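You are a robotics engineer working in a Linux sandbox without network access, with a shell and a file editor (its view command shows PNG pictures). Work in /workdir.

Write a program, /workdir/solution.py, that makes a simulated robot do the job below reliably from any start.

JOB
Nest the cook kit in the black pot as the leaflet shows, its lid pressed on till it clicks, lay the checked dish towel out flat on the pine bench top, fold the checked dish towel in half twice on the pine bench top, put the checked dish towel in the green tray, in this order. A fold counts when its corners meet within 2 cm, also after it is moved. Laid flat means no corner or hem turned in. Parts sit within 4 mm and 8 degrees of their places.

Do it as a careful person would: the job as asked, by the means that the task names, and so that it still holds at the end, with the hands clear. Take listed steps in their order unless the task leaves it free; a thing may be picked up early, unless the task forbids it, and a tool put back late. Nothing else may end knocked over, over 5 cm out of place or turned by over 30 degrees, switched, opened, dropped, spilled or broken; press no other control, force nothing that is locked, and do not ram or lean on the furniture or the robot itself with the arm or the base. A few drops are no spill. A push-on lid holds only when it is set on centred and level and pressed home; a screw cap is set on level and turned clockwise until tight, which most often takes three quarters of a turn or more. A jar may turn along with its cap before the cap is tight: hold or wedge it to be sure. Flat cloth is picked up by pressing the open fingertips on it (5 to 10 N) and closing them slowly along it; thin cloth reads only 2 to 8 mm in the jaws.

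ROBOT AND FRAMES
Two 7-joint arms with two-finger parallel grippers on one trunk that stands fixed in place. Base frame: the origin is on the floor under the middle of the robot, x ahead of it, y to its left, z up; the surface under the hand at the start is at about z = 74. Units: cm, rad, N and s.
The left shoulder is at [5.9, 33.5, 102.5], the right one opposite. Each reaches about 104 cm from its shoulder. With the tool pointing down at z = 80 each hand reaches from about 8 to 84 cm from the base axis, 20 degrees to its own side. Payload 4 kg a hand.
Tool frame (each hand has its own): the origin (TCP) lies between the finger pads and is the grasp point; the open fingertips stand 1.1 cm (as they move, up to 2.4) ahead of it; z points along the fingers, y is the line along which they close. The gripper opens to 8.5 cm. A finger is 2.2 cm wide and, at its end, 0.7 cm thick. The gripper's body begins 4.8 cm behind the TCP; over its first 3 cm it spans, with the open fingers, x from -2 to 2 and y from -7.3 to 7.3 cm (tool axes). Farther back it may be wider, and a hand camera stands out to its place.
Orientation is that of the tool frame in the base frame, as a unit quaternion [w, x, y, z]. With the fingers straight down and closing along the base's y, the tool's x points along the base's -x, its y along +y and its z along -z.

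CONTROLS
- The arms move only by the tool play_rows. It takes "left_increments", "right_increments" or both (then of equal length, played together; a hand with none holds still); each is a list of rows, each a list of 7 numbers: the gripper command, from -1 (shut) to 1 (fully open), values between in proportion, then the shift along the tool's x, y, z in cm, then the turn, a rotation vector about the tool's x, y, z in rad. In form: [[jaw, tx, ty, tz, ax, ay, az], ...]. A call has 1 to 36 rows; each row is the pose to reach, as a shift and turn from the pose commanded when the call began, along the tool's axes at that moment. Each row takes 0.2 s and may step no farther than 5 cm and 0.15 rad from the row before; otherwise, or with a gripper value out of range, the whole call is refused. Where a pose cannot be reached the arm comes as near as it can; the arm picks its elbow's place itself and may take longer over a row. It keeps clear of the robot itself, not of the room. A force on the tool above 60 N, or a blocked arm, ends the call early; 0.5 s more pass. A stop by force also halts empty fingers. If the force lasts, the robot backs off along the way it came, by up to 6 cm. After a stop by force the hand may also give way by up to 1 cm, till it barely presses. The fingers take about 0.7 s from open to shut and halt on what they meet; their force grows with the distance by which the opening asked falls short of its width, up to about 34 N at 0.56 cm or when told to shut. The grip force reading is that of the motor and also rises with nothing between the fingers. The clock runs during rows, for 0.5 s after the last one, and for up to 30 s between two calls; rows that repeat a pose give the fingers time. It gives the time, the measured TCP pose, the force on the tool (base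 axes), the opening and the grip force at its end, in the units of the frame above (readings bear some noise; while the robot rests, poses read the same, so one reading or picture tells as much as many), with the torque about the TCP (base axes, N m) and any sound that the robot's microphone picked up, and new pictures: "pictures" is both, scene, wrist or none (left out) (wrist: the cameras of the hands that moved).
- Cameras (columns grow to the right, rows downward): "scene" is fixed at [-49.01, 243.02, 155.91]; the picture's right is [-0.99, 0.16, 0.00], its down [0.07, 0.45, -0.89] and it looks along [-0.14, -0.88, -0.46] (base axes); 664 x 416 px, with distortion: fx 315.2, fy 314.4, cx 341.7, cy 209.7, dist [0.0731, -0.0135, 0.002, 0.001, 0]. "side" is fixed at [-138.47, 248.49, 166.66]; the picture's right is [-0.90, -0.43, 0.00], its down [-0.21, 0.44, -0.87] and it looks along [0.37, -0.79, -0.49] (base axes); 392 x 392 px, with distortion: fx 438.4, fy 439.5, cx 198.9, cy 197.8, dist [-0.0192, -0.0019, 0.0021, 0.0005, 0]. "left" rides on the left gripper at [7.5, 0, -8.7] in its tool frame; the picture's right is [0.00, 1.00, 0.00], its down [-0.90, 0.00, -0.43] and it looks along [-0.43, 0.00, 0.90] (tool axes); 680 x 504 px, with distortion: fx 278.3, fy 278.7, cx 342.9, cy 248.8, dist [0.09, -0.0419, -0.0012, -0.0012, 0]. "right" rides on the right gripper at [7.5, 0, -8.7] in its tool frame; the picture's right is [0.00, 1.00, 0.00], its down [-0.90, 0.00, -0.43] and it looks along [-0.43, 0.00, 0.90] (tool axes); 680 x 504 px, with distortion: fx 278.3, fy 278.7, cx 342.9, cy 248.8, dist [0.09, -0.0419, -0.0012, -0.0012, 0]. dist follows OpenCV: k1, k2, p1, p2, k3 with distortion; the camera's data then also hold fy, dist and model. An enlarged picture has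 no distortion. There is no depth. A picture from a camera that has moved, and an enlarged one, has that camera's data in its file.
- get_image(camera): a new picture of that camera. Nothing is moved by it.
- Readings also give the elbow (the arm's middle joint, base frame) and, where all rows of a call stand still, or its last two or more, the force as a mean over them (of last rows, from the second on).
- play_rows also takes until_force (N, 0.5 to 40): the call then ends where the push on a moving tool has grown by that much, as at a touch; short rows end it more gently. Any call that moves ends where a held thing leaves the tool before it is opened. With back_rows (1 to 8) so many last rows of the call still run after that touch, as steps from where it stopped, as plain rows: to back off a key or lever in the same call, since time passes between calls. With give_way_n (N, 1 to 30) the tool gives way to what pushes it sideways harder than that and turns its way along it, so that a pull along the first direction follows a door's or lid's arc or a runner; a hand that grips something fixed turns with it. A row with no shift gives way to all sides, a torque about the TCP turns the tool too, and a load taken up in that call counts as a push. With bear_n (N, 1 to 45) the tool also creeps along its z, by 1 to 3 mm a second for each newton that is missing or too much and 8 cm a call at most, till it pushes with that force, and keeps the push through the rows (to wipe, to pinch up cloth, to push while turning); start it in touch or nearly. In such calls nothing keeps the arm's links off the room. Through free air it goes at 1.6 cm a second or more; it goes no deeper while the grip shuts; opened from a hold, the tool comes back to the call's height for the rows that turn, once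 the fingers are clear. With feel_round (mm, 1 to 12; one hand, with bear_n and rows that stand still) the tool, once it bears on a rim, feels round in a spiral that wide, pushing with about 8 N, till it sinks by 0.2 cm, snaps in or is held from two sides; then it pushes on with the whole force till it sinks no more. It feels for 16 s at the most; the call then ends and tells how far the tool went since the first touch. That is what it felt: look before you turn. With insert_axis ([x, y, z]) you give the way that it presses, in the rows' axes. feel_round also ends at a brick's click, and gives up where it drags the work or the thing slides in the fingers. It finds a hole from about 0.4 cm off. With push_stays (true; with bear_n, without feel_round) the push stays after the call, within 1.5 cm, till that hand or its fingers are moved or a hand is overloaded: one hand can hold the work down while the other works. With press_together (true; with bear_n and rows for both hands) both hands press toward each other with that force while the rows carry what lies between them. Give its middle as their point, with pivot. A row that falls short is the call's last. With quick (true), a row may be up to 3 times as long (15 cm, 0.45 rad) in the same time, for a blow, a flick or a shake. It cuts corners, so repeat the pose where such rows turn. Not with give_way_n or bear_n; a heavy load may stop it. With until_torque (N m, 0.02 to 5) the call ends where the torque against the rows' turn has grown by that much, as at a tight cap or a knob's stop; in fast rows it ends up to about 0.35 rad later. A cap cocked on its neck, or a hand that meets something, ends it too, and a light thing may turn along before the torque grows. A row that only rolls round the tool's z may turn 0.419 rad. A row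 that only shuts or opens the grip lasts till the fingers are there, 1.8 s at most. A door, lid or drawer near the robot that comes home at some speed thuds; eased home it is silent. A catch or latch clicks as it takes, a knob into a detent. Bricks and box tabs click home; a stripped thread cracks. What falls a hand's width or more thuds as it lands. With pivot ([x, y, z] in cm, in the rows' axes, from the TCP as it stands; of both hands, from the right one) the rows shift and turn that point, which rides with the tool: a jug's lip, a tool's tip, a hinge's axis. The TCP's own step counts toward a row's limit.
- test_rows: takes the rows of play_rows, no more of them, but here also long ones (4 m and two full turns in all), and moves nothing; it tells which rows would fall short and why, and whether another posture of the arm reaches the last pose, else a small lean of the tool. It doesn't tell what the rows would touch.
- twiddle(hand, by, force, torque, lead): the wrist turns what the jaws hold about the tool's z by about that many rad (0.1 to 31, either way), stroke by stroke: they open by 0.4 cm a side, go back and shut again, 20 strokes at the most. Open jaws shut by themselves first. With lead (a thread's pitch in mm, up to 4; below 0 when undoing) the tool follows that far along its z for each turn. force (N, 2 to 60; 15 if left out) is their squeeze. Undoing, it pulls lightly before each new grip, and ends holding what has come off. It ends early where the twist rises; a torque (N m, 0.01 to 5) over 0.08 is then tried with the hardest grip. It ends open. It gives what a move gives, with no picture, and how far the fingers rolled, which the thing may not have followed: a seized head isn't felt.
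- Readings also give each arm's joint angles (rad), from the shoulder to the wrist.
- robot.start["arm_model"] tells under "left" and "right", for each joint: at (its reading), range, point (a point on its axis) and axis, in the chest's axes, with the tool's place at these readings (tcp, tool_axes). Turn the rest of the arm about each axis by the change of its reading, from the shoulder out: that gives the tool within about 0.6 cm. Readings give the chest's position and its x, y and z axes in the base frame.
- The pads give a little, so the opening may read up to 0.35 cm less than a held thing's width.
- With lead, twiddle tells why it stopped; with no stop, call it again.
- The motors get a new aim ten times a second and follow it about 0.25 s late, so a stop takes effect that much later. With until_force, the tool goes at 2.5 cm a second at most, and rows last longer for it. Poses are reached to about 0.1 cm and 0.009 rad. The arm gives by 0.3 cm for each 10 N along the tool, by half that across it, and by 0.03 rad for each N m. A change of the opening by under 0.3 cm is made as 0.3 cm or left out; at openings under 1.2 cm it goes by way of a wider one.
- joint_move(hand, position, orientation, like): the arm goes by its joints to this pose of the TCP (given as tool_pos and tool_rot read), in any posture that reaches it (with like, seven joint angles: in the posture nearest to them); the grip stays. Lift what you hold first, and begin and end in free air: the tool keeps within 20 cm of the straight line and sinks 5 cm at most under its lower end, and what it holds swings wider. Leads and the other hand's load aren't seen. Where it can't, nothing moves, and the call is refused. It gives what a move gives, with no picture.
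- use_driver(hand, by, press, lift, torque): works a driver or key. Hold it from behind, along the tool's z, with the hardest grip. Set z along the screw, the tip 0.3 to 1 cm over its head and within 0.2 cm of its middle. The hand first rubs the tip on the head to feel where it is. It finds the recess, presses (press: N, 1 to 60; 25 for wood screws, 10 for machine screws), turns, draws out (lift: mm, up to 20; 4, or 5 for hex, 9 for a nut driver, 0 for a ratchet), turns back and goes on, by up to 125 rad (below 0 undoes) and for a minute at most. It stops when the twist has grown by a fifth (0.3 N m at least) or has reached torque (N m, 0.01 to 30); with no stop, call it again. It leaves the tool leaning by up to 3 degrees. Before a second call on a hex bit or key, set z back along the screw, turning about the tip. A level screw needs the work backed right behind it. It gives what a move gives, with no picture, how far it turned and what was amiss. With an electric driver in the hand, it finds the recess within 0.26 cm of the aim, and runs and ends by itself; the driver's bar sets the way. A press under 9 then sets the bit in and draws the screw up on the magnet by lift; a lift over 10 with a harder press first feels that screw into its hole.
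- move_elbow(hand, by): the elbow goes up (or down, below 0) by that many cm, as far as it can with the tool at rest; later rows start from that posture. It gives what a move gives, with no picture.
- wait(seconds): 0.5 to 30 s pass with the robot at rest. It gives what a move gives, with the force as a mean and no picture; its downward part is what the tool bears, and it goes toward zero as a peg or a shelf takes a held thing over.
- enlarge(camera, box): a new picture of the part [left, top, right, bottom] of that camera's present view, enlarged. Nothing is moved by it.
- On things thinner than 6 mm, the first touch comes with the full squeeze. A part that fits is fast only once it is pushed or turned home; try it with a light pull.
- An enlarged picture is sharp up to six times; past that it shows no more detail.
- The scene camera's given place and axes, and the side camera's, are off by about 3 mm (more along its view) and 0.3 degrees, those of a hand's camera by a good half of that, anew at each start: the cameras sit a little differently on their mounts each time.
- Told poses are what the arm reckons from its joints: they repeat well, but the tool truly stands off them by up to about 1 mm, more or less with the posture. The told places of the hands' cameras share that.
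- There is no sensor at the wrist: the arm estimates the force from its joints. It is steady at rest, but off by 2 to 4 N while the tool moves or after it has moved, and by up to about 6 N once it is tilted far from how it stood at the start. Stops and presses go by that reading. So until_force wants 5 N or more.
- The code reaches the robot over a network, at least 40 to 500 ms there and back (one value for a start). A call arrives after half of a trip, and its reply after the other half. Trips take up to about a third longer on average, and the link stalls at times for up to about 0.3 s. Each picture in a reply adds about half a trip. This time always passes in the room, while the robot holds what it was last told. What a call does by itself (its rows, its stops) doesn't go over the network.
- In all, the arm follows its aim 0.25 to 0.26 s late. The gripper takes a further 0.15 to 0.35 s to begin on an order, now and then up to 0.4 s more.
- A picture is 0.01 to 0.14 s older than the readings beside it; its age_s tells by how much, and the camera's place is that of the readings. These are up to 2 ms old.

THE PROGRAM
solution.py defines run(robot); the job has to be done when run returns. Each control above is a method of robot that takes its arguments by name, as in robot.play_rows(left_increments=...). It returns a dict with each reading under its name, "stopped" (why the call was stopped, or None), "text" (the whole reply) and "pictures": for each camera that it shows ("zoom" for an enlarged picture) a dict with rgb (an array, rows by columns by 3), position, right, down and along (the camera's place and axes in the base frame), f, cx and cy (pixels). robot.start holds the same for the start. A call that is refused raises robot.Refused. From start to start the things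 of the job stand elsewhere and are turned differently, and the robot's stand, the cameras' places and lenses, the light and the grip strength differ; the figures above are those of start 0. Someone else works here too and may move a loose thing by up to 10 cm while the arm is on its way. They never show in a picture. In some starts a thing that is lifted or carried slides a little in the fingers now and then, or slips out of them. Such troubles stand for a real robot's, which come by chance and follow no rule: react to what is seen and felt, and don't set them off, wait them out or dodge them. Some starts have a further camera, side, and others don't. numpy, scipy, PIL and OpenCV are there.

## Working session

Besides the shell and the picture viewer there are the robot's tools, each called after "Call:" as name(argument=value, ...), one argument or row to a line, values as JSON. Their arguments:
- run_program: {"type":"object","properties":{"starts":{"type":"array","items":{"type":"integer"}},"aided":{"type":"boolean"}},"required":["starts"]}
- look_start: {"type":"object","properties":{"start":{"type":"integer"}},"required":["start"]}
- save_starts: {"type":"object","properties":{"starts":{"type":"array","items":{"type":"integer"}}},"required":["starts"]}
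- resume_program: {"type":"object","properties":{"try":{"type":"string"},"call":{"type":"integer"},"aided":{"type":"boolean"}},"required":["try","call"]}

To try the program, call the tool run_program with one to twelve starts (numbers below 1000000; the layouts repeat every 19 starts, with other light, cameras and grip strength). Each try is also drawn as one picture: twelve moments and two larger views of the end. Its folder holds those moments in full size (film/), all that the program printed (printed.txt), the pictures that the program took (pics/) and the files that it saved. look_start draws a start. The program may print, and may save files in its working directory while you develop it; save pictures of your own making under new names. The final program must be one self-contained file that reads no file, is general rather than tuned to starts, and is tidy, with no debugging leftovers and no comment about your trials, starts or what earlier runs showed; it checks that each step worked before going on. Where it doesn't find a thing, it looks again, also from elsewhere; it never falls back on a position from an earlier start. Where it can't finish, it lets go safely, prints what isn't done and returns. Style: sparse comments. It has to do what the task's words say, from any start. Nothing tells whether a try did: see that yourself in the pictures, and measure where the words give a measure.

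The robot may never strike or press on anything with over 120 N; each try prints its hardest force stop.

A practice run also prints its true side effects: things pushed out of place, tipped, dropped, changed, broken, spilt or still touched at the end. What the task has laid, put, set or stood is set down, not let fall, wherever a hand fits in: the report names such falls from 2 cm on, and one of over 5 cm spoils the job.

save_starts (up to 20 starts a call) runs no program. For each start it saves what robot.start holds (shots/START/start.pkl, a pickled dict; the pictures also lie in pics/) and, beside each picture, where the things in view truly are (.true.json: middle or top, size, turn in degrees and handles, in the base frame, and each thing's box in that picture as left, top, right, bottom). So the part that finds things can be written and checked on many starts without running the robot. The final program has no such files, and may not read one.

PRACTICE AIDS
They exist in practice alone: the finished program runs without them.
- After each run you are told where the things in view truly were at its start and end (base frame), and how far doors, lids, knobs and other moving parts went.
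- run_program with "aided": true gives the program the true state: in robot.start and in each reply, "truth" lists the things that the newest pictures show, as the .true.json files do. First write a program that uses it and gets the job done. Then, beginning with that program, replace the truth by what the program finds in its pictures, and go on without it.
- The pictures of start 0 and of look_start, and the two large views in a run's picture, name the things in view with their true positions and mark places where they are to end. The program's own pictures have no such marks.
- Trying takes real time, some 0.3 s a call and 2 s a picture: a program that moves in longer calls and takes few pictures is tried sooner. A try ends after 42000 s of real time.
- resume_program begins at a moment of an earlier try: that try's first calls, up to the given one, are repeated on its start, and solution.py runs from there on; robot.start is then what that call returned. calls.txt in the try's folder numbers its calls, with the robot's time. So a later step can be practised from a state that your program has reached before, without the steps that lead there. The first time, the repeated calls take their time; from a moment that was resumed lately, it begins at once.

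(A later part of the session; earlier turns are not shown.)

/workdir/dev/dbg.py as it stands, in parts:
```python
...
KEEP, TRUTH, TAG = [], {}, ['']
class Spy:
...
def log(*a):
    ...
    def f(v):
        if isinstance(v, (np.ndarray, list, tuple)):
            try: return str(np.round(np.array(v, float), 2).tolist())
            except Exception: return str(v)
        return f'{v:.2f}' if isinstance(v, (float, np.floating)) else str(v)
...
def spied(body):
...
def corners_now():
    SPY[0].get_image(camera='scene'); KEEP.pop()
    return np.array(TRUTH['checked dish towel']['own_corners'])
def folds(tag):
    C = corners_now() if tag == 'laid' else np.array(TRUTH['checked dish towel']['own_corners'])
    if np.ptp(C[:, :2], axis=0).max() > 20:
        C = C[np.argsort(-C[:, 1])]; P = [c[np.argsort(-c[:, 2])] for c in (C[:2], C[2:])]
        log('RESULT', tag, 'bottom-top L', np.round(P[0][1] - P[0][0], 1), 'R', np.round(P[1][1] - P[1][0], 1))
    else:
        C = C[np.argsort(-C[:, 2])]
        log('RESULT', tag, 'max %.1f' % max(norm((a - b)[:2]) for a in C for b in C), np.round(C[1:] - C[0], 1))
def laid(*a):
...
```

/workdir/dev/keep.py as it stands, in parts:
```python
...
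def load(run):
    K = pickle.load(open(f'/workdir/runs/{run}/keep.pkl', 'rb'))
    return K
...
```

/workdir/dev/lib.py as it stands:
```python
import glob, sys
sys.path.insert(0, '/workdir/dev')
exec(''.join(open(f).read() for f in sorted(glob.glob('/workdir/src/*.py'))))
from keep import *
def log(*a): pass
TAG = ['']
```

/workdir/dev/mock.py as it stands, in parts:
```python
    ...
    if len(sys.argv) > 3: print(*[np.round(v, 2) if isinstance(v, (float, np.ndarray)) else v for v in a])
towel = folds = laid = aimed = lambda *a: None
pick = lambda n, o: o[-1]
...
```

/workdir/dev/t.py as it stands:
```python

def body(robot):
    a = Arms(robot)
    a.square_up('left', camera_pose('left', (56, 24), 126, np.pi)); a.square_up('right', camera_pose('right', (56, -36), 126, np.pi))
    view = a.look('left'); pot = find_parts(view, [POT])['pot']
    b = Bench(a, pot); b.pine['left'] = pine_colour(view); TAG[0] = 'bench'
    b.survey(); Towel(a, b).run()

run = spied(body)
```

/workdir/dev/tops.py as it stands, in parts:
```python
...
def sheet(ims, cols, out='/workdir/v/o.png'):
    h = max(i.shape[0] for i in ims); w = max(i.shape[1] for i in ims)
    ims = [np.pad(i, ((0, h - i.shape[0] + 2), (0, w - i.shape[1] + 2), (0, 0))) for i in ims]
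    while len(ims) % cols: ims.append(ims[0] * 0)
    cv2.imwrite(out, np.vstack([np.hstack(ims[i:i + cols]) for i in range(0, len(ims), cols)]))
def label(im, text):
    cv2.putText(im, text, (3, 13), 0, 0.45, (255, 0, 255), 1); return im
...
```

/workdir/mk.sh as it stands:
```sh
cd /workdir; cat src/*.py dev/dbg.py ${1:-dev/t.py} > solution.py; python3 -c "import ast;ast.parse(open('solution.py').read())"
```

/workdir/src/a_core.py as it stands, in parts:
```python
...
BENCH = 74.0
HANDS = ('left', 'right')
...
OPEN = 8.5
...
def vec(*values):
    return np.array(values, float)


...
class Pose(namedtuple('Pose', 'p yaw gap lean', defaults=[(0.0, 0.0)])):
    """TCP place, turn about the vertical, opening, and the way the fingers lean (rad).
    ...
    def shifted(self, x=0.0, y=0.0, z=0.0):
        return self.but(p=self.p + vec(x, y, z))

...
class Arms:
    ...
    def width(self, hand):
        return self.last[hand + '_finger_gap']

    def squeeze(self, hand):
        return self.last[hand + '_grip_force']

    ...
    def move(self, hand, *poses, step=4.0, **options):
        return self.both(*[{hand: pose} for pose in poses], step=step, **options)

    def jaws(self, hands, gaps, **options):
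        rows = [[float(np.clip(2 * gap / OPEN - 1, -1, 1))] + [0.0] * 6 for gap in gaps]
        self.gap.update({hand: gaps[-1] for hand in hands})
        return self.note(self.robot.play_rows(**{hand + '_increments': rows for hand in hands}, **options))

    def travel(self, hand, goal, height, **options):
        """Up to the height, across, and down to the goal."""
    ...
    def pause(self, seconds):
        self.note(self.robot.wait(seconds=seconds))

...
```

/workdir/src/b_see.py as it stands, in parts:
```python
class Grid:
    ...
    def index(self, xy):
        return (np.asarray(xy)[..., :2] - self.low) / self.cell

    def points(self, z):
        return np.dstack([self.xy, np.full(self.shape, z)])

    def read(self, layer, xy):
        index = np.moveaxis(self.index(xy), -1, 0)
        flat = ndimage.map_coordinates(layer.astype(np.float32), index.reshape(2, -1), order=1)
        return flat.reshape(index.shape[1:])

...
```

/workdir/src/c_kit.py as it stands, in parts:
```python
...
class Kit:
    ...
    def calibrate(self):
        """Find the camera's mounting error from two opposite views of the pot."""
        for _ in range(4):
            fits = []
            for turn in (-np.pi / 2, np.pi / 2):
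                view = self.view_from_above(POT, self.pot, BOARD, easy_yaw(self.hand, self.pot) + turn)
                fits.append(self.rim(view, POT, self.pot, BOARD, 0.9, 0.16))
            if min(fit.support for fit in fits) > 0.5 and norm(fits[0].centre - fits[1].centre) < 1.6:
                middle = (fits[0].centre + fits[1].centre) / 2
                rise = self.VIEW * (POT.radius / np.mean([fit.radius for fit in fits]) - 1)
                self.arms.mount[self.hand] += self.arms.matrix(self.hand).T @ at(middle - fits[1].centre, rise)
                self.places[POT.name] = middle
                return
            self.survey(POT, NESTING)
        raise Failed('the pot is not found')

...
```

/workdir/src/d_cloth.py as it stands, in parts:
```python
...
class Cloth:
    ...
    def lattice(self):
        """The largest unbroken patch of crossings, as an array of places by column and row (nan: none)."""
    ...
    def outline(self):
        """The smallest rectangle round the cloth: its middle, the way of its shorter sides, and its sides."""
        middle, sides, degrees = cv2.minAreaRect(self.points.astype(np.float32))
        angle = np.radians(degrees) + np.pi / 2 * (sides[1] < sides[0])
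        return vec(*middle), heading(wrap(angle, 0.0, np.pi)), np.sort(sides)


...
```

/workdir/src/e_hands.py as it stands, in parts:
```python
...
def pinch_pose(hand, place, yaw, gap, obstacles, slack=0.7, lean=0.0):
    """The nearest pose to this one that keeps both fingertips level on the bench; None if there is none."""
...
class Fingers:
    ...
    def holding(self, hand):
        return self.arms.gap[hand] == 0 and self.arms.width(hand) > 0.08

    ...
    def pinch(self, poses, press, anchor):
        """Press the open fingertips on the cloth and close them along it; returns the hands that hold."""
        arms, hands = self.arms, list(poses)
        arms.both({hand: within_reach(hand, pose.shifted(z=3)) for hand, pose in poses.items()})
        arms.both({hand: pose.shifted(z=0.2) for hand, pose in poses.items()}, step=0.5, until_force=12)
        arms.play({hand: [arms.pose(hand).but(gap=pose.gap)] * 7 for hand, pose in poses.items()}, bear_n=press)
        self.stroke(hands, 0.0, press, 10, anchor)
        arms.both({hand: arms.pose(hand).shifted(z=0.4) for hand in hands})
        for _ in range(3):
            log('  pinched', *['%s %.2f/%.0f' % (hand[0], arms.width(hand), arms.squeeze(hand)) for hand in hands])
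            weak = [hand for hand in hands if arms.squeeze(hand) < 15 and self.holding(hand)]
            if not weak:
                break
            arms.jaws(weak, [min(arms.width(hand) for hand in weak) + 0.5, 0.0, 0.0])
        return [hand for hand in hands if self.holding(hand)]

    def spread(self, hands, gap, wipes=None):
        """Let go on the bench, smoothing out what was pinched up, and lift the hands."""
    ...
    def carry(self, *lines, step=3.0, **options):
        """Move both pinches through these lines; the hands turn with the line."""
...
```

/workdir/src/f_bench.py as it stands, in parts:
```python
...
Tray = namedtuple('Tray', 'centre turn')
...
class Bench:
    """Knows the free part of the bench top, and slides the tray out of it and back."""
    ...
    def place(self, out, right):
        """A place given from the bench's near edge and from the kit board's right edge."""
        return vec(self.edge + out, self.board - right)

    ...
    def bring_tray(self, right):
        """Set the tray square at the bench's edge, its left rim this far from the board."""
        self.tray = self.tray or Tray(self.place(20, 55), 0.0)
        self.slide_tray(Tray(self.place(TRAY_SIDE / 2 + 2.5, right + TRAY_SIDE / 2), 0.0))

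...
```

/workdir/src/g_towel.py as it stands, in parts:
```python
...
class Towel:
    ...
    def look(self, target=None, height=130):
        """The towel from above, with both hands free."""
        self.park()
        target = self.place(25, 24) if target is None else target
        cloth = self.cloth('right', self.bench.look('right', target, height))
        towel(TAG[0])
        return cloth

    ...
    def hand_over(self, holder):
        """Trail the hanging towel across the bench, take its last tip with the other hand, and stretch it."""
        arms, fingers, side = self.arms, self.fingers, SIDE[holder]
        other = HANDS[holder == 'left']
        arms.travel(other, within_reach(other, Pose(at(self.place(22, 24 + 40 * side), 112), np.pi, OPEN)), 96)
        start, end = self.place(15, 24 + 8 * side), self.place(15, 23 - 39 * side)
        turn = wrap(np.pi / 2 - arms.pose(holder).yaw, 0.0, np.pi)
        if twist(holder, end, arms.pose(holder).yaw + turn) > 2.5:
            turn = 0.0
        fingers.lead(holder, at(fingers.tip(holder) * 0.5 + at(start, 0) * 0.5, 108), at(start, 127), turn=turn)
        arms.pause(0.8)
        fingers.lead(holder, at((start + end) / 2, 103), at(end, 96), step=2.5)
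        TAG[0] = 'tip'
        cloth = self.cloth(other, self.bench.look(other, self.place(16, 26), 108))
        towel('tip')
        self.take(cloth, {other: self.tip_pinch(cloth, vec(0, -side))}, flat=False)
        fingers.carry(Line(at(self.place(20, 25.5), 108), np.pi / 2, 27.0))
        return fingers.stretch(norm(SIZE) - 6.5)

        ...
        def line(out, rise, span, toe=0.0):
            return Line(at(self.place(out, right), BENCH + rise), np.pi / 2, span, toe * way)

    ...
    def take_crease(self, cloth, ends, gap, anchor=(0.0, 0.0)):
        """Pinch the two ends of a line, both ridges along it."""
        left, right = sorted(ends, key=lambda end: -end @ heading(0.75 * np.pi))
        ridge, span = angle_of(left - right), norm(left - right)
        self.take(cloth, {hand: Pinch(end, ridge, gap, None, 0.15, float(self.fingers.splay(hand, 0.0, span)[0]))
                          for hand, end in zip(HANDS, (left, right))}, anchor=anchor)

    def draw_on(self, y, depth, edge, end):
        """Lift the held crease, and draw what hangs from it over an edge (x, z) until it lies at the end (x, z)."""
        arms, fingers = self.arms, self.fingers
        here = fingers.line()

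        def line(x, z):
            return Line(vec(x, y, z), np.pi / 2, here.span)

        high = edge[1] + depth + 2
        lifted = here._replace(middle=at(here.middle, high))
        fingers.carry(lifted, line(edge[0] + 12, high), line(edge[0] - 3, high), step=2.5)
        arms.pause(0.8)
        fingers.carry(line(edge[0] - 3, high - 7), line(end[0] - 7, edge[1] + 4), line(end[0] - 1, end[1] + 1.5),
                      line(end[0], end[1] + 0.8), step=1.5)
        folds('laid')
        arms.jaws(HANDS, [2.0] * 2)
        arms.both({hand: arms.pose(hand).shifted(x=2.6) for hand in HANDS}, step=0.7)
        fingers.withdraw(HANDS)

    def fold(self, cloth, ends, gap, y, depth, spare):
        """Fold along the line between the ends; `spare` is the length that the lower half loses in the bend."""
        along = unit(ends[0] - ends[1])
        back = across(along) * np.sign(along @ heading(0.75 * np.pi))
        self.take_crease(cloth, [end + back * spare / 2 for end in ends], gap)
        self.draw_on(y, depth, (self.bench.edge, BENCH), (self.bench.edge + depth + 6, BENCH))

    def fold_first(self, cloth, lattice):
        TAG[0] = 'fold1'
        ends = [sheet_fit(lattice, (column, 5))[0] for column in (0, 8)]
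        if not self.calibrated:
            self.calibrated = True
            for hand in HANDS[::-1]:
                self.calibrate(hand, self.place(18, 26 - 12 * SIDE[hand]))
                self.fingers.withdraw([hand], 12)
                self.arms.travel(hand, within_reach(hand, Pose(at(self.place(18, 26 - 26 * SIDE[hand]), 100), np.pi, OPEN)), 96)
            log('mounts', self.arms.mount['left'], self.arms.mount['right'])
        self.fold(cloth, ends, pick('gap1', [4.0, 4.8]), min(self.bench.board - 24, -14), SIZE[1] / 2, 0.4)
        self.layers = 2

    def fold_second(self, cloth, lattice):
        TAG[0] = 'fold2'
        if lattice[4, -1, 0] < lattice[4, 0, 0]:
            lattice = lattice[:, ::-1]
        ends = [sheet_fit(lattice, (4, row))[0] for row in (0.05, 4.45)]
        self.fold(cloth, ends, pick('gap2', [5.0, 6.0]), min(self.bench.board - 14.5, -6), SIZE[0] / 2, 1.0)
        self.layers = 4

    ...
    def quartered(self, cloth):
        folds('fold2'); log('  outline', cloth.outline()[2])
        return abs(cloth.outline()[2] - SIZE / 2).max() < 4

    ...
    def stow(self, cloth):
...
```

View /workdir/v/o.png

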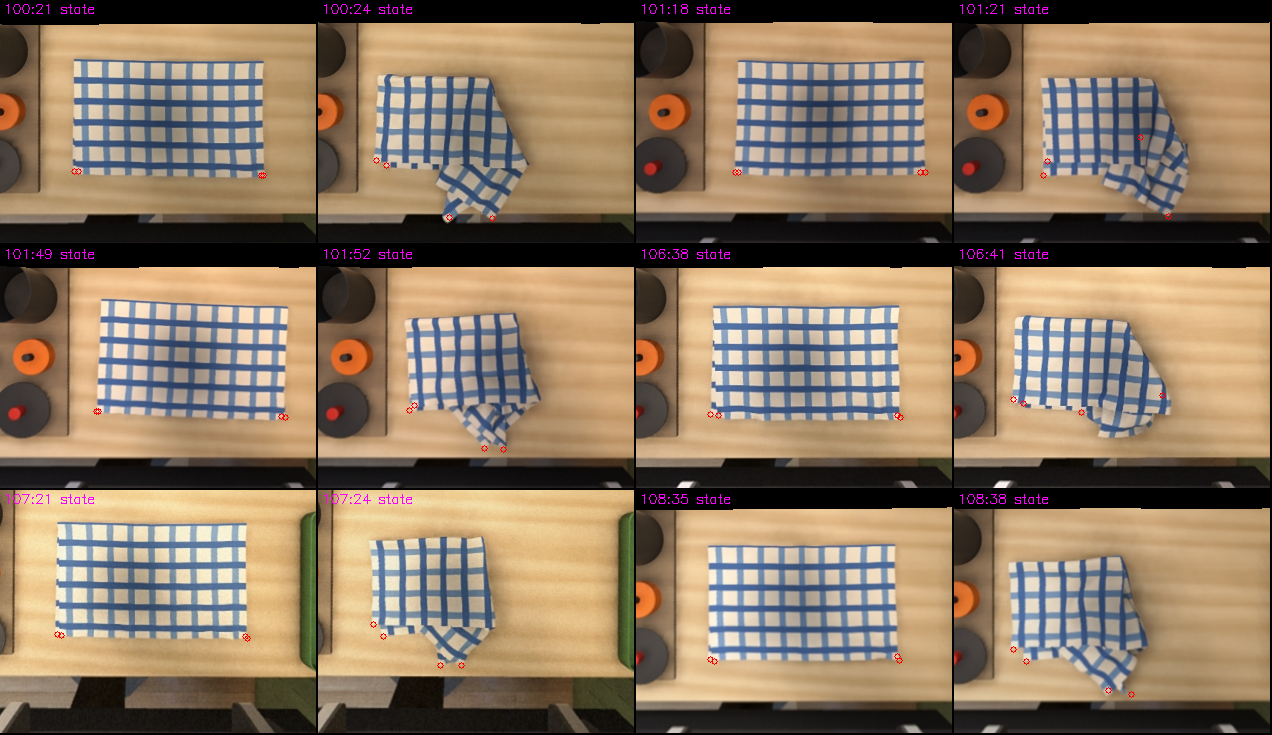

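```bash
cd /workdir && for d in runs/038*; do awk '/pick gap2/{f=1} f&&/pinched|pick gap2|RESULT laid/{printf "%s |", substr($0,index($0,"]")+2)} /RESULT laid/{if(f)print "";f=0}' $d/log.txt; done | cut -c1-200; grep -h "pinched" runs/038*/log.txt | awk '{print $5, $7}' | tr ' ' '\n' | grep / | cut -d/ -f1 | sort | uniq -c | tr '\n' ' '; echo; grep -rn "fold2\|fold 2" runs/03[3-6]*/log.txt | head -5 | cut -c1-200; grep -n "def fold\|def mid" -A22 runs/036_start0/solution.py | tail -60
```

```text
RESULT pick gap2 5.00 |  pinched l 1.09/28 r 0.89/34 |RESULT laid bottom-top L [-0.7, -1.9, -0.5] R [-0.4, -8.2, -1.0] |
RESULT pick gap2 5.00 |  pinched l 1.12/28 r 1.00/26 |RESULT laid bottom-top L [-1.4, 1.2, -0.2] R [-15.2, -5.4, 0.0] |
RESULT pick gap2 5.00 |  pinched l 1.08/28 r 0.40/29 |RESULT laid max 19.5 [[-0.8, 1.1, -0.2], [-9.1, -16.5, -0.2], [-8.8, -12.9, -0.2]] |
RESULT pick gap2 6.00 |  pinched l 1.09/28 r 0.99/29 |RESULT laid bottom-top L [-0.9, -1.6, -0.4] R [2.8, -15.4, 0.0] |
RESULT pick gap2 6.00 |  pinched l 1.09/34 r 1.13/34 |RESULT laid max 18.6 [[-6.8, -17.3, -0.4], [-1.3, -2.2, -0.5], [-6.9, -13.2, -0.5]] |
RESULT pick gap2 6.00 |  pinched l 1.05/30 r 0.70/4 |  pinched l 1.05/32 r 0.43/9 |  pinched l 1.05/31 r 0.39/22 |RESULT laid max 17.3 [[6.3, 16.1, -0.3], [4.8, 13.8, -0.5], [-0.4, 0.5, -0.5]] |
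RESULT pick gap2 6.00 |  pinched l 1.01/41 r 0.84/18 |RESULT laid max 17.6 [[3.8, 17.2, -1.8], [-4.3, 6.0, -1.8], [5.3, 14.4, -1.9]] |
RESULT pick gap2 6.00 |  pinched l 1.08/36 r 0.65/33 |RESULT laid bottom-top L [1.2, 2.0, -0.2] R [-0.5, -4.3, -1.3] |
```

```bash
cd /workdir && for r in 031 032 033 034 035 036; do echo == $r; cut -d']' -f2- runs/${r}_*/log.txt | sed 's/towel//; s/sides.*//' | tr -s ' ' | tr '\n' '|' | cut -c1-700; echo; done; awk '/^def body/{f=1} f' runs/035_start0/solution.py | head -50 | cut -c1-200; sed -n 110,124p runs/038_start101/calls.txt
```

```text
== 031
 before [[71.5, -38.9, 74.3], [70.0, -5.6, 75.1], [28.5, -5.7, 74.8], [28.3, -40.4, 74.1]] 0.93 top 76.00 | pinched [[0.43, 7.5], [0.43, 6.7]]| [68.66, -22.31, 74.24] 1.62 28.28| None| hang [[19.5, -35.6, 106.5], [18.9, -3.2, 109.4], [16.1, 0.6, 71.2], [16.1, -34.3, 68.2]] 0.09 top 109.60 | !! stopped in row 10 (right hand): the held thing left the tool; the commanded pose is now the measured one| stopped in row 10 (right hand): the held thing left the tool; the commanded pose is now the measured one| laid [[67.8, -35.4, 74.1], [67.1, -2.5, 76.1], [27.4, 1.8, 74.6], [24.1, -33.7, 74.1]] 0.95 top 76.30 | [0.23, 0.0]| free [[68.9, -34.2, 74.1], [68.8, -1.9, 75.0], [27.3, 1.5, 74.5], [25.4, -34

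== 032
 before [[69.3, -35.5, 74.3], [67.9, -0.6, 74.3], [26.5, 0.0, 74.5], [25.6, -35.6, 74.1]] 0.97 top 75.40 | pinched [[0.2, 33.7], [0.0, 27.4]]|

== 033
 before 69,-36,0.3 68,-1,0.3 26,0,0.5 26,-36,0.1 0.97 top 1.4 | pinched [[0.0, 0.4], [0.23, 33.7]]| miss 69,-36,0.8 69,-2,0.4 26,-0,0.4 27,-36,0.1 0.96 top 1.3 | pinched [[0.23, 33.5], [0.2, 10.8]]| pinched [[0.23, 34.4], [0.2, 33.7]]| 0.50 3.40 span 29.43| [0.23, 0.2] [[1.1, -2.5, 1.6], [-2.6, -0.3, -0.9]]| 0.5 3.4 69,-38,1.2 69,-3,0.4 27,-2,0.5 27,-38,0.1 0.98 top 1.2 | pinched [[0.13, 4.3], [0.23, 14.5]]| pinched [[0.0, 4.7], [0.23, 16.6]]| miss 70,-37,1.2 71,-3,0.4 28,-2,0.5 27,-38,0.1 1.00 top 1.2 | pinched [[0.2, 33.4], [0.0, 0.3]]| miss 69,-37,0.9 71,-3,0.5 29,-3,0.5 29,-38,0.1 0.97 top 1.6 | pinched [[0.0, 5.2], [0.0, 5.1]]| miss 70,-38,0.8 72,-3,0.7 29,-2,0.4 30,-38,0.1 0.97 top 1.8

== 034
 before 69,-36,0.3 68,-1,0.3 26,0,0.5 26,-36,0.1 0.97 top 1.4 | left [65.81, -2.75, 76.51] 3.94 [-0.0, -0.0]| right [67.13, -33.42, 76.51] -3.91 [-0.0, 0.0]| bear ('left', 3.47, 0.7, [-0.8, -0.8, 7.0], np.float64(74.14)) ('right', 3.53, 0.9, [-3.0, -1.0, 7.7], np.float64(74.15))| half ('left', 1.64, 2.0, [1.0, 0.1, 7.8], np.float64(74.14)) ('right', 1.76, 0.0, [-1.4, -1.4, 7.2], np.float64(74.17))| 3/4 ('left', 0.59, 0.1, [1.1, -0.7, 6.1], np.float64(74.14)) ('right', 0.65, 2.1, [-1.2, -1.4, 6.2], np.float64(74.17))| shut ('left', 0.0, 27.2, [0.0, 0.2, 7.0], np.float64(74.13)) ('right', 0.23, 33.9, [-2.2, -1.7, 6.3], np.float64(74.17))| eased ('left', 0.0, 27.4, [1.1, 1.0, 3.4], np.float64(7

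== 035
 before 69,-36,0.3 68,-1,0.3 26,0,0.5 26,-36,0.1 0.97 top 1.4 | pinched 0.40/8 0.23/34| pinched 0.36/22 0.23/34| F -2.30 0.70| A 68,-38,0.1 69,-3,0.3 29,0,0.5 26,-35,0.1 0.94 top 2.4 | pinched 0.36/7 0.23/34| pinched 0.32/27 0.23/34| F -3.20 0.20| B 68,-37,0.1 68,-3,0.3 28,-0,0.5 26,-36,0.1 0.92 top 2.7 | pinched 0.23/34 0.29/33| F -8.90 5.30| C 69,-36,0.2 68,-3,0.4 28,-1,0.5 26,-36,0.1 0.95 top 1.6 | pinched 0.40/6 0.56/4| pinched 0.32/26 0.23/22| F -5.80 3.50| D 70,-36,0.1 64,-2,0.1 28,-3,0.5 28,-38,0.1 0.91 top 2.6 | pinched 0.56/6 0.23/33| pinched 0.29/16 0.23/34| F -3.70 1.10| A 67,-37,0.1 62,-4,0.1 31,1,0.5 28,-34,0.1 0.87 top 2.4 | pinched 0.36/4 0.29/5| pinched 0.23/33 0.23/23| F -11

== 036
 before 69,-36,0.3 68,-1,0.3 26,0,0.5 26,-36,0.1 0.97 top 1.4 | pinched 0.76/23 0.43/5| pinched 0.72/22 0.23/25| span 29.23 F -5.70 5.90| A 68,-35,0.1 68,-2,0.8 25,-2,0.4 25,-37,0.1 0.95 top 1.4 | pinched 0.43/5 0.23/34| pinched 0.20/18 0.23/34| span 27.81 F -2.00 -0.80| B 69,-38,0.1 66,-6,0.4 25,-4,0.5 25,-39,0.1 0.98 top 1.6 | pinched 0.36/7 0.23/34| pinched 0.29/28 0.23/34| span 27.86 F -3.70 3.10| C 68,-37,0.1 67,-4,1.6 27,0,0.5 25,-35,0.1 0.97 top 1.6 | pinched 0.23/34 0.23/34| span 27.80 F -9.50 6.60| A 68,-35,0.1 69,-1,1.7 28,2,1.6 25,-33,0.1 0.97 top 1.7 | pinched 0.23/34 0.23/34| span 28.20 F -4.90 4.40| B 69,-38,0.1 70,-4,1.6 28,-1,0.6 26,-36,0.1 0.98 top 1.6 | pinched 0.20/34 0.40

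def body(robot):
    a = Arms(robot); a.pause(0.5); f = Fingers(a)
    LOOK = {'left': Pose(vec(45, 25, 108), np.pi, 4.5), 'right': camera_pose('right', (60, -20), 116, np.pi)}
    def look(tag):
        a.both(LOOK)
        TAG[0] = tag; a.look('right'); return towel(tag)
    for h in HANDS: a.square_up(h, LOOK[h])
    C = look('before')
    V = {'A': (0, 3.0, 2.0, 4.5, 7), 'B': (0, 3.0, 2.0, 4.5, 10), 'C': (1, 2.7, 2.7, 4.8, 10), 'D': (0, 3.6, 2.2, 5.5, 9)}
    for name in 'ABCD' * 4:
        diag, ix, iy, opening, press = V[name]
        far = sorted(range(4), key=lambda i: -C[i][0])[:2]; far.sort(key=lambda i: -C[i][1])
        poses = {}
        for h, i, j in zip(HANDS, far, far[::-1]):
            u = unit((C[j] - C[i])[:2]); w = across(u) * -SIDE[h]
            yaw = angle_of(u + w * diag)
            poses[h] = pinch_pose(h, at(C[i][:2] + iy * u + ix * w, BENCH + 0.2), wrap(yaw, easy_yaw(h, C[i]) - 0.2 * SIDE[h], np.pi), opening)
        a.both({h: within_reach(h, p.shifted(z=14)) for h, p in poses.items()})
        if f.pinch(poses, press):
            span = 35.6 - 2 * iy - 1.2
            Y = -20.5
            f.carry(Line(vec(50, Y, 108), np.pi / 2, span), Line(vec(36, Y, 119), np.pi / 2, span), Line(vec(18, Y, 119), np.pi / 2, span), Line(vec(18, Y, 110), np.pi / 2, span))
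            a.pause(1.0)
            tilt = -0.3
            f.carry(Line(vec(54, Y, 82), np.pi / 2, span, tilt), Line(vec(63, Y, 76), np.pi / 2, span, tilt), Line(vec(65, Y, 74.8), np.pi / 2, span + 0.5, tilt), step=2)
            log('  F', a.force('left')[1], a.force('right')[1])
        else: name += 'miss'
        a.jaws(HANDS, [0.0] * 6, bear_n=3); a.jaws(HANDS, list(np.linspace(0, opening + 0.5, 6)), bear_n=3)
        a.both({h: within_reach(h, a.pose(h).shifted(z=8)) for h in HANDS}, step=2)
        C = look(name)

run = spied(body)
110 287.8 s play_rows
111 288.1 s get_image
112 288.5 s get_image
113 289.9 s play_rows
114 291.8 s play_rows
115 294.0 s play_rows
116 298.0 s play_rows
117 299.0 s play_rows
118 304.0 s play_rows
119 307.0 s play_rows
120 308.6 s wait
121 313.5 s play_rows
122 315.3 s play_rows
123 315.6 s get_image
124 317.2 s play_rows
```

```bash
cd /workdir && for r in $(ls runs | grep -v "^03[1-8]"); do if grep -qi "fold\|packet\|quarter" runs/$r/log.txt 2>/dev/null; then echo == $r; cut -d']' -f2- runs/$r/log.txt | sed 's/towel//; s/sides.*//' | tr -s ' ' | tr '\n' '|' | cut -c1-1100; echo; fi; done | tail -20; ls runs | sed -n 14,34p | tr '\n' ' '
```

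```text
013_start0 014_start0 015_start0 016_start0 017_start0 018_start0 019_start0 020_start0 021_start1 021_start10 021_start11 021_start13 021_start14 021_start15 021_start17 021_start18 021_start2 021_start3 021_start5 021_start8 022_start13 
```

```bash
cd /workdir && for r in 010 011 012 013 014 015 016 017 018 019 020; do echo == $r; cat runs/${r}_*/printed.txt runs/${r}_*/log.txt 2>/dev/null| tr -s ' ' | tr '\n' '|' | cut -c1-420; echo; done
```

```text
== 010
 towel [[65.9, -32.4, 74.1], [69.7, -5.1, 74.9], [27.7, -4.9, 74.1], [29.0, -25.3, 74.4]] 0.73 77.4| t 101.0 [30.01, -7.26, 76.3] F [-1.1, 0.7, 7.6] gap 4.52 0.9 stop: None []| t 101.0 [67.5, -7.28, 76.3] F [-3.3, -1.9, 6.6] gap 4.55 1.4 stop: None []| t 108.8 [30.24, -7.27, 76.54] F [5.4, 2.0, 7.4] gap 0.4 3.8 stop: None []| t 108.8 [67.39, -7.22, 76.56] F [-3.1, -1.6, 6.2] gap 0.23 33.5 stop: None []| t 113.6 [30.3

== 011
 towel [[71.5, -38.9, 74.3], [70.0, -5.6, 75.1], [28.5, -5.7, 74.8], [28.3, -40.4, 74.1]] 0.93 76.0| t 143.1 [68.67, -10.27, 76.65] F [0.2, 2.4, 7.0] gap 0.32 4.1 stop: None []| t 143.1 [70.21, -34.39, 76.65] F [-1.2, -2.8, 6.6] gap 0.29 12.4 stop: None []|!! 149.2 right hand out of reach, approached as far as the arm can: row 22 (row 22: joint 4 at its end (1 is at the shoulder); short by 0.5 cm and 0.0 rad)| t 149.

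== 012
 towel [[29.3, -38.4, 74.4], [30.6, -7.8, 75.3], [27.9, -5.6, 74.3], [28.4, -40.7, 74.1]] 0.45 76.7|bear t 157.4 [33.96, -9.99, 76.58] F [0.2, -0.2, 2.7] gap 0.0 25.7 stop: None []|dragged t 159.0 [33.95, -7.56, 76.58] F [0.4, -0.5, 3.6] gap 0.0 26.1 stop: None []|drag1 towel [[29.2, -36.5, 74.4], [30.6, -5.5, 75.0], [27.8, -3.2, 74.2], [28.3, -38.8, 74.1]] 0.46 76.7|bear t 163.9 [29.49, -7.49, 76.7] F [0.6, -0.6, 4.

== 013
 towel [[29.3, -38.4, 74.4], [30.6, -7.8, 75.3], [27.9, -5.6, 74.3], [28.4, -40.7, 74.1]] 0.45 76.7| t 168.2 [40.59, -8.7, 76.68] F [0.4, 0.8, 7.1] gap 0.49 3.2 stop: None []|lift towel [[29.7, -36.9, 74.4], [32.7, -4.8, 75.9], [30.9, -3.6, 74.3], [28.8, -39.2, 74.1]] 0.42 82.1| t 170.7 [40.42, -8.59, 83.34] F [-0.2, -0.3, 0.4] gap 0.23 34.0 stop: None []|down towel [[29.7, -36.9, 74.4], [31.5, -4.7, 75.3], [29.3, -3

== 014
 towel [[71.5, -38.9, 74.3], [70.0, -5.6, 75.1], [28.5, -5.7, 74.8], [28.3, -40.4, 74.1]] 0.93 76.0| grip 144.1 [(0.23, 33.3), (0.23, 33.6)]|up towel [[53.7, -40.0, 78.4], [50.8, -5.7, 78.3], [47.6, -5.5, 78.1], [49.5, -40.7, 78.1]] 0.09 99.8| t 146.8 [49.11, -7.61, 100.5] F [1.3, 0.1, 0.8] gap 0.23 33.8 stop: None []| t 146.8 [50.0, -38.69, 100.72] F [-0.4, -3.4, -1.4] gap 0.23 33.3 stop: None []|hang towel [[33.2, 

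== 015
 towel [[35.4, -40.8, 74.8], [35.2, -5.3, 74.1], [35.1, -5.0, 74.9], [34.8, -40.6, 74.7]] 0.5 75.7| grip 185.9 [(0.4, 34.0), (0.52, 7.7)]| grip 187.1 [(0.4, 34.6), (0.52, 8.2)]| grip 188.0 [(0.4, 33.7), (0.52, 7.8)]| grip 189.0 [(0.4, 33.6), (0.52, 8.6)]| grip 190.0 [(0.4, 33.9), (0.52, 8.3)]|!! 193.2 left hand out of reach, approached as far as the arm can: row 8 (row 8: the arm would meet the other arm; short by 1.

== 016
 towel [[34.8, -23.0, 74.9], [34.6, -22.6, 74.1], [34.1, -20.9, 74.1], [34.7, -23.0, 75.1]] 0.26 76.1| grip 226.6 [(0.65, 13.1)]| grip 227.7 [(0.65, 12.5)]| grip 228.7 [(0.65, 12.8)]| grip 229.7 [(0.65, 13.2)]| grip 230.7 [(0.65, 13.2)]|pinched towel [[35.1, -21.0, 75.1], [34.7, -20.7, 74.3], [34.3, -19.2, 74.1], [35.2, -20.2, 75.1]] 0.22 77.4|up towel [[37.0, -23.1, 83.1], [36.4, -22.4, 83.4], [36.2, -21.4, 82.7], [

== 017
 towel [[35.4, -40.8, 74.8], [35.2, -5.3, 74.1], [35.1, -5.0, 74.9], [34.8, -40.6, 74.7]] 0.5 75.7| t 182.4 [44.11, -22.76, 76.63] F [-1.5, -0.7, 7.1] gap 0.72 4.1 stop: None []|pinched towel [[35.1, -38.5, 75.1], [35.0, -7.5, 74.1], [34.8, -7.6, 75.4], [34.7, -37.0, 74.5]] 0.43 77.7|up towel [[35.0, -39.0, 75.0], [34.7, -8.6, 74.1], [39.7, -19.4, 75.8], [37.7, -23.6, 75.9]] 0.3 94.4| t 185.3 [44.02, -22.96, 95.61] F

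== 018
start 182.4 0.72 4.1 [-1.5, -0.7, 7.1] [44.11, -22.75, 76.62]|time: 182.4|left_tool_pos: [36.09, 14.05, 100.11]|left_tool_rot: [-0.001, 0.708, -0.706, -0.001]|left_force: [1.3, 0.0, 0.7]|left_mean force: [1.34, -0.04, 0.76]|left_moment: [0.01, 0.16, 0.09]|left_finger_gap: 7.07|left_grip_force: 0.1|left_joint angles: [-0.154, 0.271, -0.89, 1.806, 0.229, 1.173, 0.759]|left_elbow: [16.5, 35.41, 143.19]|right_tool_pos: [

== 019
windscreen ring 4.1 6.44 0.0 [-1.7, -1.0, 6.9] [52.54, 23.5, 81.22] []| grip 6.1 7.92 0.0 [-0.6, -0.8, 1.3] [52.52, 23.5, 81.25] []| up 7.5 7.88 0.1 [-0.4, 0.3, 0.4] [52.5, 23.6, 89.31] []| [52.5, 23.6, 85.8] 0| [52.3, 8.9, 86.0] 0| down 13.6 7.92 0.0 [-0.7, 0.4, 3.5] [52.3, 8.71, 83.43] stopped in row 18 (left hand): the force on the to []| [52.3, 8.8, 79.9] 0 aim 80.98552262892471| release 15.8 7.24 1.0 [0.7, -0.8,

== 020
windscreen ring 4.3 5.44 0.1 [-1.0, 0.5, 0.4] [52.53, 23.52, 80.65] []| grip 5.9 6.91 0.1 [-0.3, -1.2, 1.8] [52.55, 23.52, 80.69] []| up 7.2 6.91 0.0 [0.8, 0.2, 0.7] [52.44, 23.53, 89.44] []| [52.5, 23.5, 86.6] 1| [52.4, 8.8, 86.5] 1| down 14.4 6.84 0.0 [0.6, 1.2, 2.3] [52.35, 8.76, 81.18] stopped in row 24 (left hand): the force on the tool changed by as muc []| [52.4, 8.8, 78.0] 0 aim 80.94327683584606| release 15.
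```

```bash
cd /workdir && cat > dev/t_pinch.py <<'E'

def setup(robot, E, B):
    a = Arms(robot); a.pause(0.5)
    b = Bench(a, vec(E + 30.3, B + 6.8)); b.edge, b.board = E, B
    return a, b, Towel(a, b)

def body(robot):
    a, b, t = setup(robot, 21.75, 2.0); t.layers = 2; f = t.fingers
    C = corners_now(); near = C[:, 0].mean(); mid = C[:, 1].mean(); h = 'left'
    a.travel('right', Pose(vec(45, -50, 105), np.pi, OPEN), 100)
    for dy, gap, lean, inset, press in [(0, 5.0, 0.2, 2.2, 9), (0, 5.0, 0.0, 2.2, 9), (0, 7.0, 0.0, 2.2, 9), (0, 6.0, 0.0, 1.2, 14)]:
        pose = pinch_pose(h, vec(near + inset, mid + dy), 0.0, gap, [], 0.1, lean)
        a.travel(h, pose.shifted(z=8), 86)
        C0 = corners_now()
        TAG[0] = 'x'
        f.pinch({h: pose}, press, (0, 0)); a.look(h, (250, 290, 430, 424)); C1 = corners_now()
        a.move(h, a.pose(h).shifted(z=5), step=1.0); a.look(h, (200, 230, 480, 440)); C2 = corners_now()
        log('RESULT', gap, lean, inset, press, 'width', a.width(h), 'pinch dy', (C1 - C0)[:, 1], 'lift dy', (C2 - C0)[:, 1], 'z', C0[:, 2] - 74)
        a.move(h, a.pose(h).shifted(z=-5), step=1.0); f.spread([h], 8.0)

run = spied(body)
E
sh mk.sh dev/t_pinch.py
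```

```text
(no output)
```

Call:
resume_program(
  try="038_start101",
  call=109,
  aided=true,
)

```text
start 101: the program ran to its end; ended at 420 s after 73 calls; force stops 0; side effects: camp tray was pushed out of place; picture: runs/039_start101/film.png
truly, at the start (base frame, cm): windscreen ring middle [52.2, 21.5, 77.7], turned -166.0 degrees; brass dish middle [29.2, 27.1, 75.9], turned 143.0 degrees; purple can stove middle [41.5, 24.5, 77.2], turned -90.0 degrees; orange flame cover middle [41.3, 7.5, 76.7], turned -90.0 degrees; white fuel measure middle [40.5, 16.2, 75.7], turned -90.0 degrees; billy lid middle [31.3, 10.0, 76.3], turned -90.0 degrees; checked dish towel middle [52.2, -15.7, 76.6], its own corners [[53.8, -29.5, 74.1], [48.5, -17.6, 74.1], [58.5, -6.3, 74.1], [48.2, -20.0, 77.8]], 16% lying open; pine bench top top [61.5, -20.5, 74.0], turned 90.0 degrees; camp tray top [43.7, -54.5, 74.4], turned -82.0 degrees; black billy pot middle [52.3, 8.8, 78.8], turned -90.0 degrees; cook kit board middle [42.5, 16.0, 75.0], turned -90.0 degrees
truly, at the end (base frame, cm): windscreen ring middle [52.2, 21.5, 77.7], turned -166.0 degrees; brass dish middle [29.2, 27.1, 75.9], turned 143.0 degrees; purple can stove middle [41.5, 24.5, 77.2], turned -90.0 degrees; orange flame cover middle [41.3, 7.5, 76.7], turned -90.0 degrees; white fuel measure middle [40.5, 16.2, 75.7], turned -90.0 degrees; billy lid middle [31.3, 10.0, 76.3], turned -90.0 degrees; checked dish towel middle [36.2, -20.7, 74.5], its own corners [[24.0, -35.3, 74.1], [25.8, -6.4, 74.1], [25.4, -6.4, 74.7], [23.8, -32.0, 74.1]], 46% lying open; pine bench top top [61.5, -20.5, 74.0], turned 90.0 degrees; camp tray top [39.0, -66.6, 74.4], turned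 -90.0 degrees; green tray middle [39.0, -66.6, 75.5], turned -90.0 degrees; black billy pot middle [52.3, 8.8, 78.8], turned -90.0 degrees; green camp t-shirt middle [71.1, -56.0, 77.5], its own corners (two of the hem, then the upper outer ends) [[79.2, -56.4, 74.2], [71.6, -58.3, 74.1], [69.5, -46.1, 74.1], [77.2, -63.3, 74.3]], the middle of its top edge [62.0, -50.7, 74.2], 17% lying open; cook kit board middle [42.5, 16.0, 75.0], turned -90.0 degrees
```

```bash
cd /workdir; cut -c1-220 runs/039_start101/log.txt; cat > dev/raw.py <<'E'
"""raw.py RUN cols width [indices]"""
exec(open('/workdir/dev/tops.py').read().split("if __name__")[0])
R = sorted(os.listdir('/workdir/runs'))[-1] if sys.argv[1] == '-' else sys.argv[1]
K = load(R); I = eval('[' + sys.argv[4] + ']') if len(sys.argv) > 4 else range(len(K)); w = int(sys.argv[3]); ims = []
for i in I:
    if K[i]['pictures'] and K[i]['tag']:
        im = bgr(pic(K[i])); ims.append(label(cv2.resize(im, (w, im.shape[0] * w // im.shape[1]), interpolation=cv2.INTER_AREA), f'{i} {K[i]["tag"]}'))
sheet(ims, int(sys.argv[2]))
E
python3 dev/raw.py - 4 340
```

```text
[11 311s p0]   pinched l 0.64/4
[12 314s p0]   pinched l 0.44/28
[17 316s p2] RESULT 5.00 0.20 2.20 9 width 0.44 pinch dy [2.2, -2.1, -2.2, 3.0] lift dy [4.3, -3.5, -3.8, 5.2] z [0.1, 0.1, 0.7, 0.3]
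[28 337s p2]   pinched l 0.40/9
[29 343s p2]   pinched l 0.40/11
[30 346s p2]   pinched l 0.36/28
[35 348s p4] RESULT 5.00 0.00 2.20 9 width 0.36 pinch dy [0.6, -1.4, -1.5, 0.7] lift dy [2.2, -3.0, -3.2, 2.3] z [0.1, 0.1, 0.8, 0.1]
[46 371s p4]   pinched l 0.36/28
[51 373s p6] RESULT 7.00 0.00 2.20 9 width 0.36 pinch dy [2.4, -1.5, -1.5, 2.8] lift dy [3.8, -3.2, -3.3, 4.2] z [0.1, 0.1, 0.7, 0.1]
[62 398s p6]   pinched l 0.72/6
[63 406s p6]   pinched l 0.48/8
[64 409s p6]   pinched l 0.40/28
[69 411s p8] RESULT 6.00 0.00 1.20 14 width 0.40 pinch dy [1.9, -2.0, -1.9, 3.2] lift dy [3.6, -2.6, -2.6, 5.4] z [0.1, 0.1, 0.7, 0.1]
```

View /workdir/v/o.png

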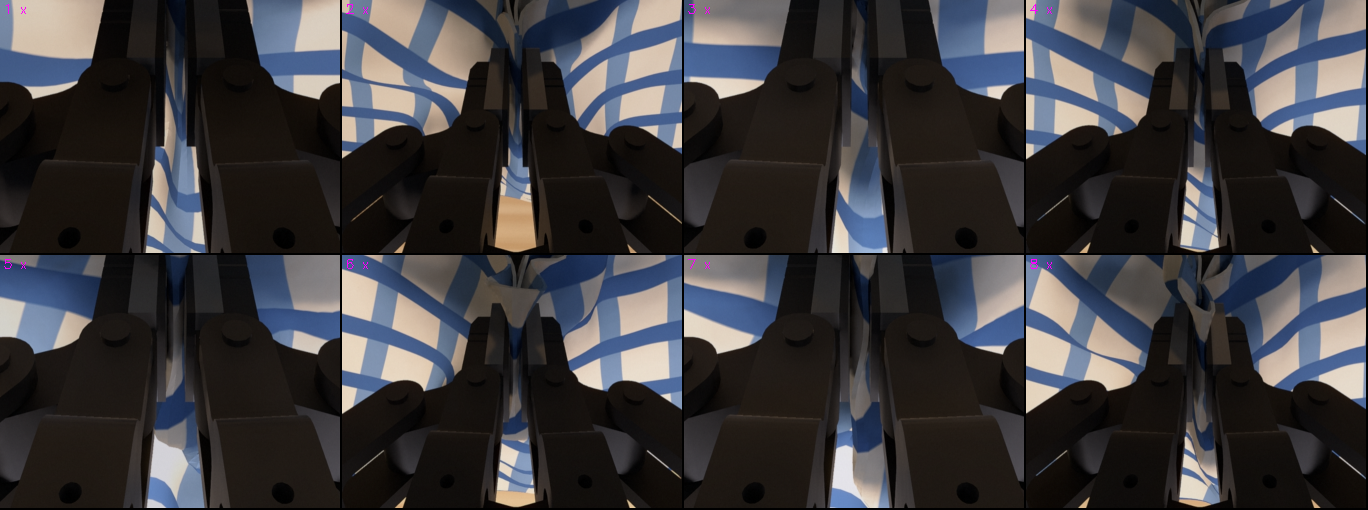

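```bash
cd /workdir && python3 - <<'E'
p='src/e_hands.py'; s=open(p).read()
s=s.replace("weak = [hand for hand in hands if arms.squeeze(hand) < 15 and self.holding(hand)]","weak = [hand for hand in hands if self.holding(hand) and (arms.squeeze(hand) < 15 or arms.width(hand) > 0.62)]")
s=s.replace("            arms.jaws(weak, [min(arms.width(hand) for hand in weak) + 0.5, 0.0, 0.0])","            arms.jaws(weak, [max(arms.width(hand) for hand in weak) + 0.4, 0.0, 0.0])")
s=s.replace("        for _ in range(3):\n            log('  pinched'","        for _ in range(4):\n            log('  pinched'")
open(p,'w').write(s)
E
cat >> dev/dbg.py <<'E'
FIX = {}
_pick = pick
def pick(name, options): return _pick(name, [FIX[name]] if name in FIX else options)
def setup(robot, E, B):
    a = Arms(robot); a.pause(0.5)
    b = Bench(a, vec(E + 30.3, B + 6.8)); b.edge, b.board = E, B
    b.tray = Tray(b.place(17, 68.5), 0.0)
    return a, b, Towel(a, b)
E
cat > dev/t_f2.py <<'E'

def body(robot):
    a, b, t = setup(robot, 21.75, 2.0); t.layers = 2; f = t.fingers
    a.mount['left'] += vec(-0.37, 0.04, 0); a.mount['right'] += vec(-0.02, 0.04, 0)
    FIX.update(gap2=5.0, stow=(4.0, 1.2, 1.0))
    TAG[0] = 'state'; cloth = t.look(b.place(18, 22), 118)
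    t.fold_second(cloth, cloth.lattice())
    cloth = t.look(b.place(18, 22), 118)
    if t.quartered(cloth):
        b.bring_tray(b.board - cloth.points[:, 1].min() + 3.5)
        t.stow(t.look(cloth.outline()[0], 112))
        t.look(b.tray.centre, 112); folds('stowed')

run = spied(body)
E
sh mk.sh dev/t_f2.py
```

```text
(no output)
```

Call:
resume_program(
  try="038_start101",
  call=109,
  aided=true,
)

```text
start 101: the program ran to its end; ended at 346 s after 28 calls; force stops 0; side effects: camp tray was pushed out of place; picture: runs/040_start101/film.png
truly, at the start (base frame, cm): windscreen ring middle [52.2, 21.5, 77.7], turned -166.0 degrees; brass dish middle [29.2, 27.1, 75.9], turned 143.0 degrees; purple can stove middle [41.5, 24.5, 77.2], turned -90.0 degrees; orange flame cover middle [41.3, 7.5, 76.7], turned -90.0 degrees; white fuel measure middle [40.5, 16.2, 75.7], turned -90.0 degrees; billy lid middle [31.3, 10.0, 76.3], turned -90.0 degrees; checked dish towel middle [52.2, -15.7, 76.6], its own corners [[53.8, -29.5, 74.1], [48.5, -17.6, 74.1], [58.5, -6.3, 74.1], [48.2, -20.0, 77.8]], 16% lying open; pine bench top top [61.5, -20.5, 74.0], turned 90.0 degrees; camp tray top [43.7, -54.5, 74.4], turned -82.0 degrees; black billy pot middle [52.3, 8.8, 78.8], turned -90.0 degrees; cook kit board middle [42.5, 16.0, 75.0], turned -90.0 degrees
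truly, at the end (base frame, cm): windscreen ring middle [52.2, 21.5, 77.7], turned -166.0 degrees; brass dish middle [29.2, 27.1, 75.9], turned 143.0 degrees; purple can stove middle [41.5, 24.5, 77.2], turned -90.0 degrees; orange flame cover middle [41.3, 7.5, 76.7], turned -90.0 degrees; white fuel measure middle [40.5, 16.2, 75.7], turned -90.0 degrees; billy lid middle [31.3, 10.0, 76.3], turned -90.0 degrees; checked dish towel middle [37.1, -15.2, 74.6], its own corners [[23.8, -13.4, 75.5], [21.5, -15.3, 74.1], [29.1, -2.4, 74.1], [32.4, -2.1, 74.2]], 34% lying open; pine bench top top [61.5, -20.5, 74.0], turned 90.0 degrees; camp tray top [39.0, -66.6, 74.4], turned -90.0 degrees; cook kit board middle [42.5, 16.0, 75.0], turned -90.0 degrees; black billy pot middle [52.3, 8.8, 78.8], turned -90.0 degrees
```

```bash
cd /workdir; grep -v "towel\|tray\|rim" runs/$(ls runs | tail -1)/log.txt | cut -c1-200
```

```text
[4 287s p1] RESULT pick gap2 5.00
[6 291s p2]   shift [0.12, 0.12] 0.95
[7 291s p3]   shift [0.29, -0.04] 0.99
[12 308s p3]   pinched l 1.12/28 r 0.36/27
[13 310s p3]   pinched l 1.12/27 r 0.36/28
[14 312s p3]   pinched l 1.12/28 r 0.36/28
[15 315s p3]   pinched l 1.12/23 r 0.36/28
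[22 334s p3] RESULT laid max 15.1 [[6.9, 10.1, -1.2], [-2.2, -2.0, -1.4], [5.4, 10.9, -1.4]]
[28 346s p4] RESULT fold2 max 17.1 [[8.6, 11.3, -1.3], [-2.3, -1.9, -1.4], [5.3, 11.0, -1.4]]
[28 346s p4]   outline [24.94, 28.01]
```

```bash
cd /workdir && python3 - <<'E'
p='src/g_towel.py'; s=open(p).read()
a=s.index("    def fold(self"); b=s.index("    def fold_first")
s=s[:a]+'''    def fold(self, cloth, ends, gap, y, depth):
        """Fold along the line between the ends."""
        self.take_crease(cloth, ends, gap)
        self.draw_on(y, depth, (self.bench.edge, BENCH), (self.bench.edge + depth + 6, BENCH))

'''+s[b:]
s=s.replace("SIZE[1] / 2, 0.4)","SIZE[1] / 2)").replace("SIZE[0] / 2, 1.0)","SIZE[0] / 2)")
s=s.replace("        arms.pause(0.8)\n        fingers.carry(line(edge[0] - 3, high - 7)","        arms.pause(0.8)\n        folds('hang')\n        fingers.carry(line(edge[0] - 3, high - 7)")
s=s.replace("        here = fingers.line()\n\n        def line(x, z)","        here = fingers.line()\n        closeups(arms)\n\n        def line(x, z)")
open(p,'w').write(s)
p='dev/dbg.py'; s=open(p).read()
s=s.replace("if tag == 'laid' else","if tag in ('laid', 'hang') else").replace("    else:\n        C = C[np.argsort(-C[:, 2])]","    elif tag == 'hang':\n        log('RESULT', tag, np.round(C - C.mean(0), 1))\n    else:\n        log('  by index', np.round(C - vec(*C.mean(0)[:2], 74), 1))\n        C = C[np.argsort(-C[:, 2])]")
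s+='''def closeups(arms):
    if FIX.get('close'):
        for h in HANDS: arms.look(h, (270, 280, 410, 384))
'''
open(p,'w').write(s)
E
sed -i 's/FIX.update(/FIX.update(close=1, /' dev/t_f2.py; sed -i 's/^towel = folds/closeups = towel = folds/' dev/mock.py; sh mk.sh dev/t_f2.py; grep -h "pinched" runs/038*/log.txt | grep -o "[01]\.[0-9]*/" | cut -c1-3 | sort | uniq -c | tr '\n' ' '
```

```text
     19 0.0      23 0.1     163 0.2      69 0.3      37 0.4       5 0.5      21 0.6       5 0.7       9 0.8       2 0.9      11 1.0       3 1.1       1 1.2 
```

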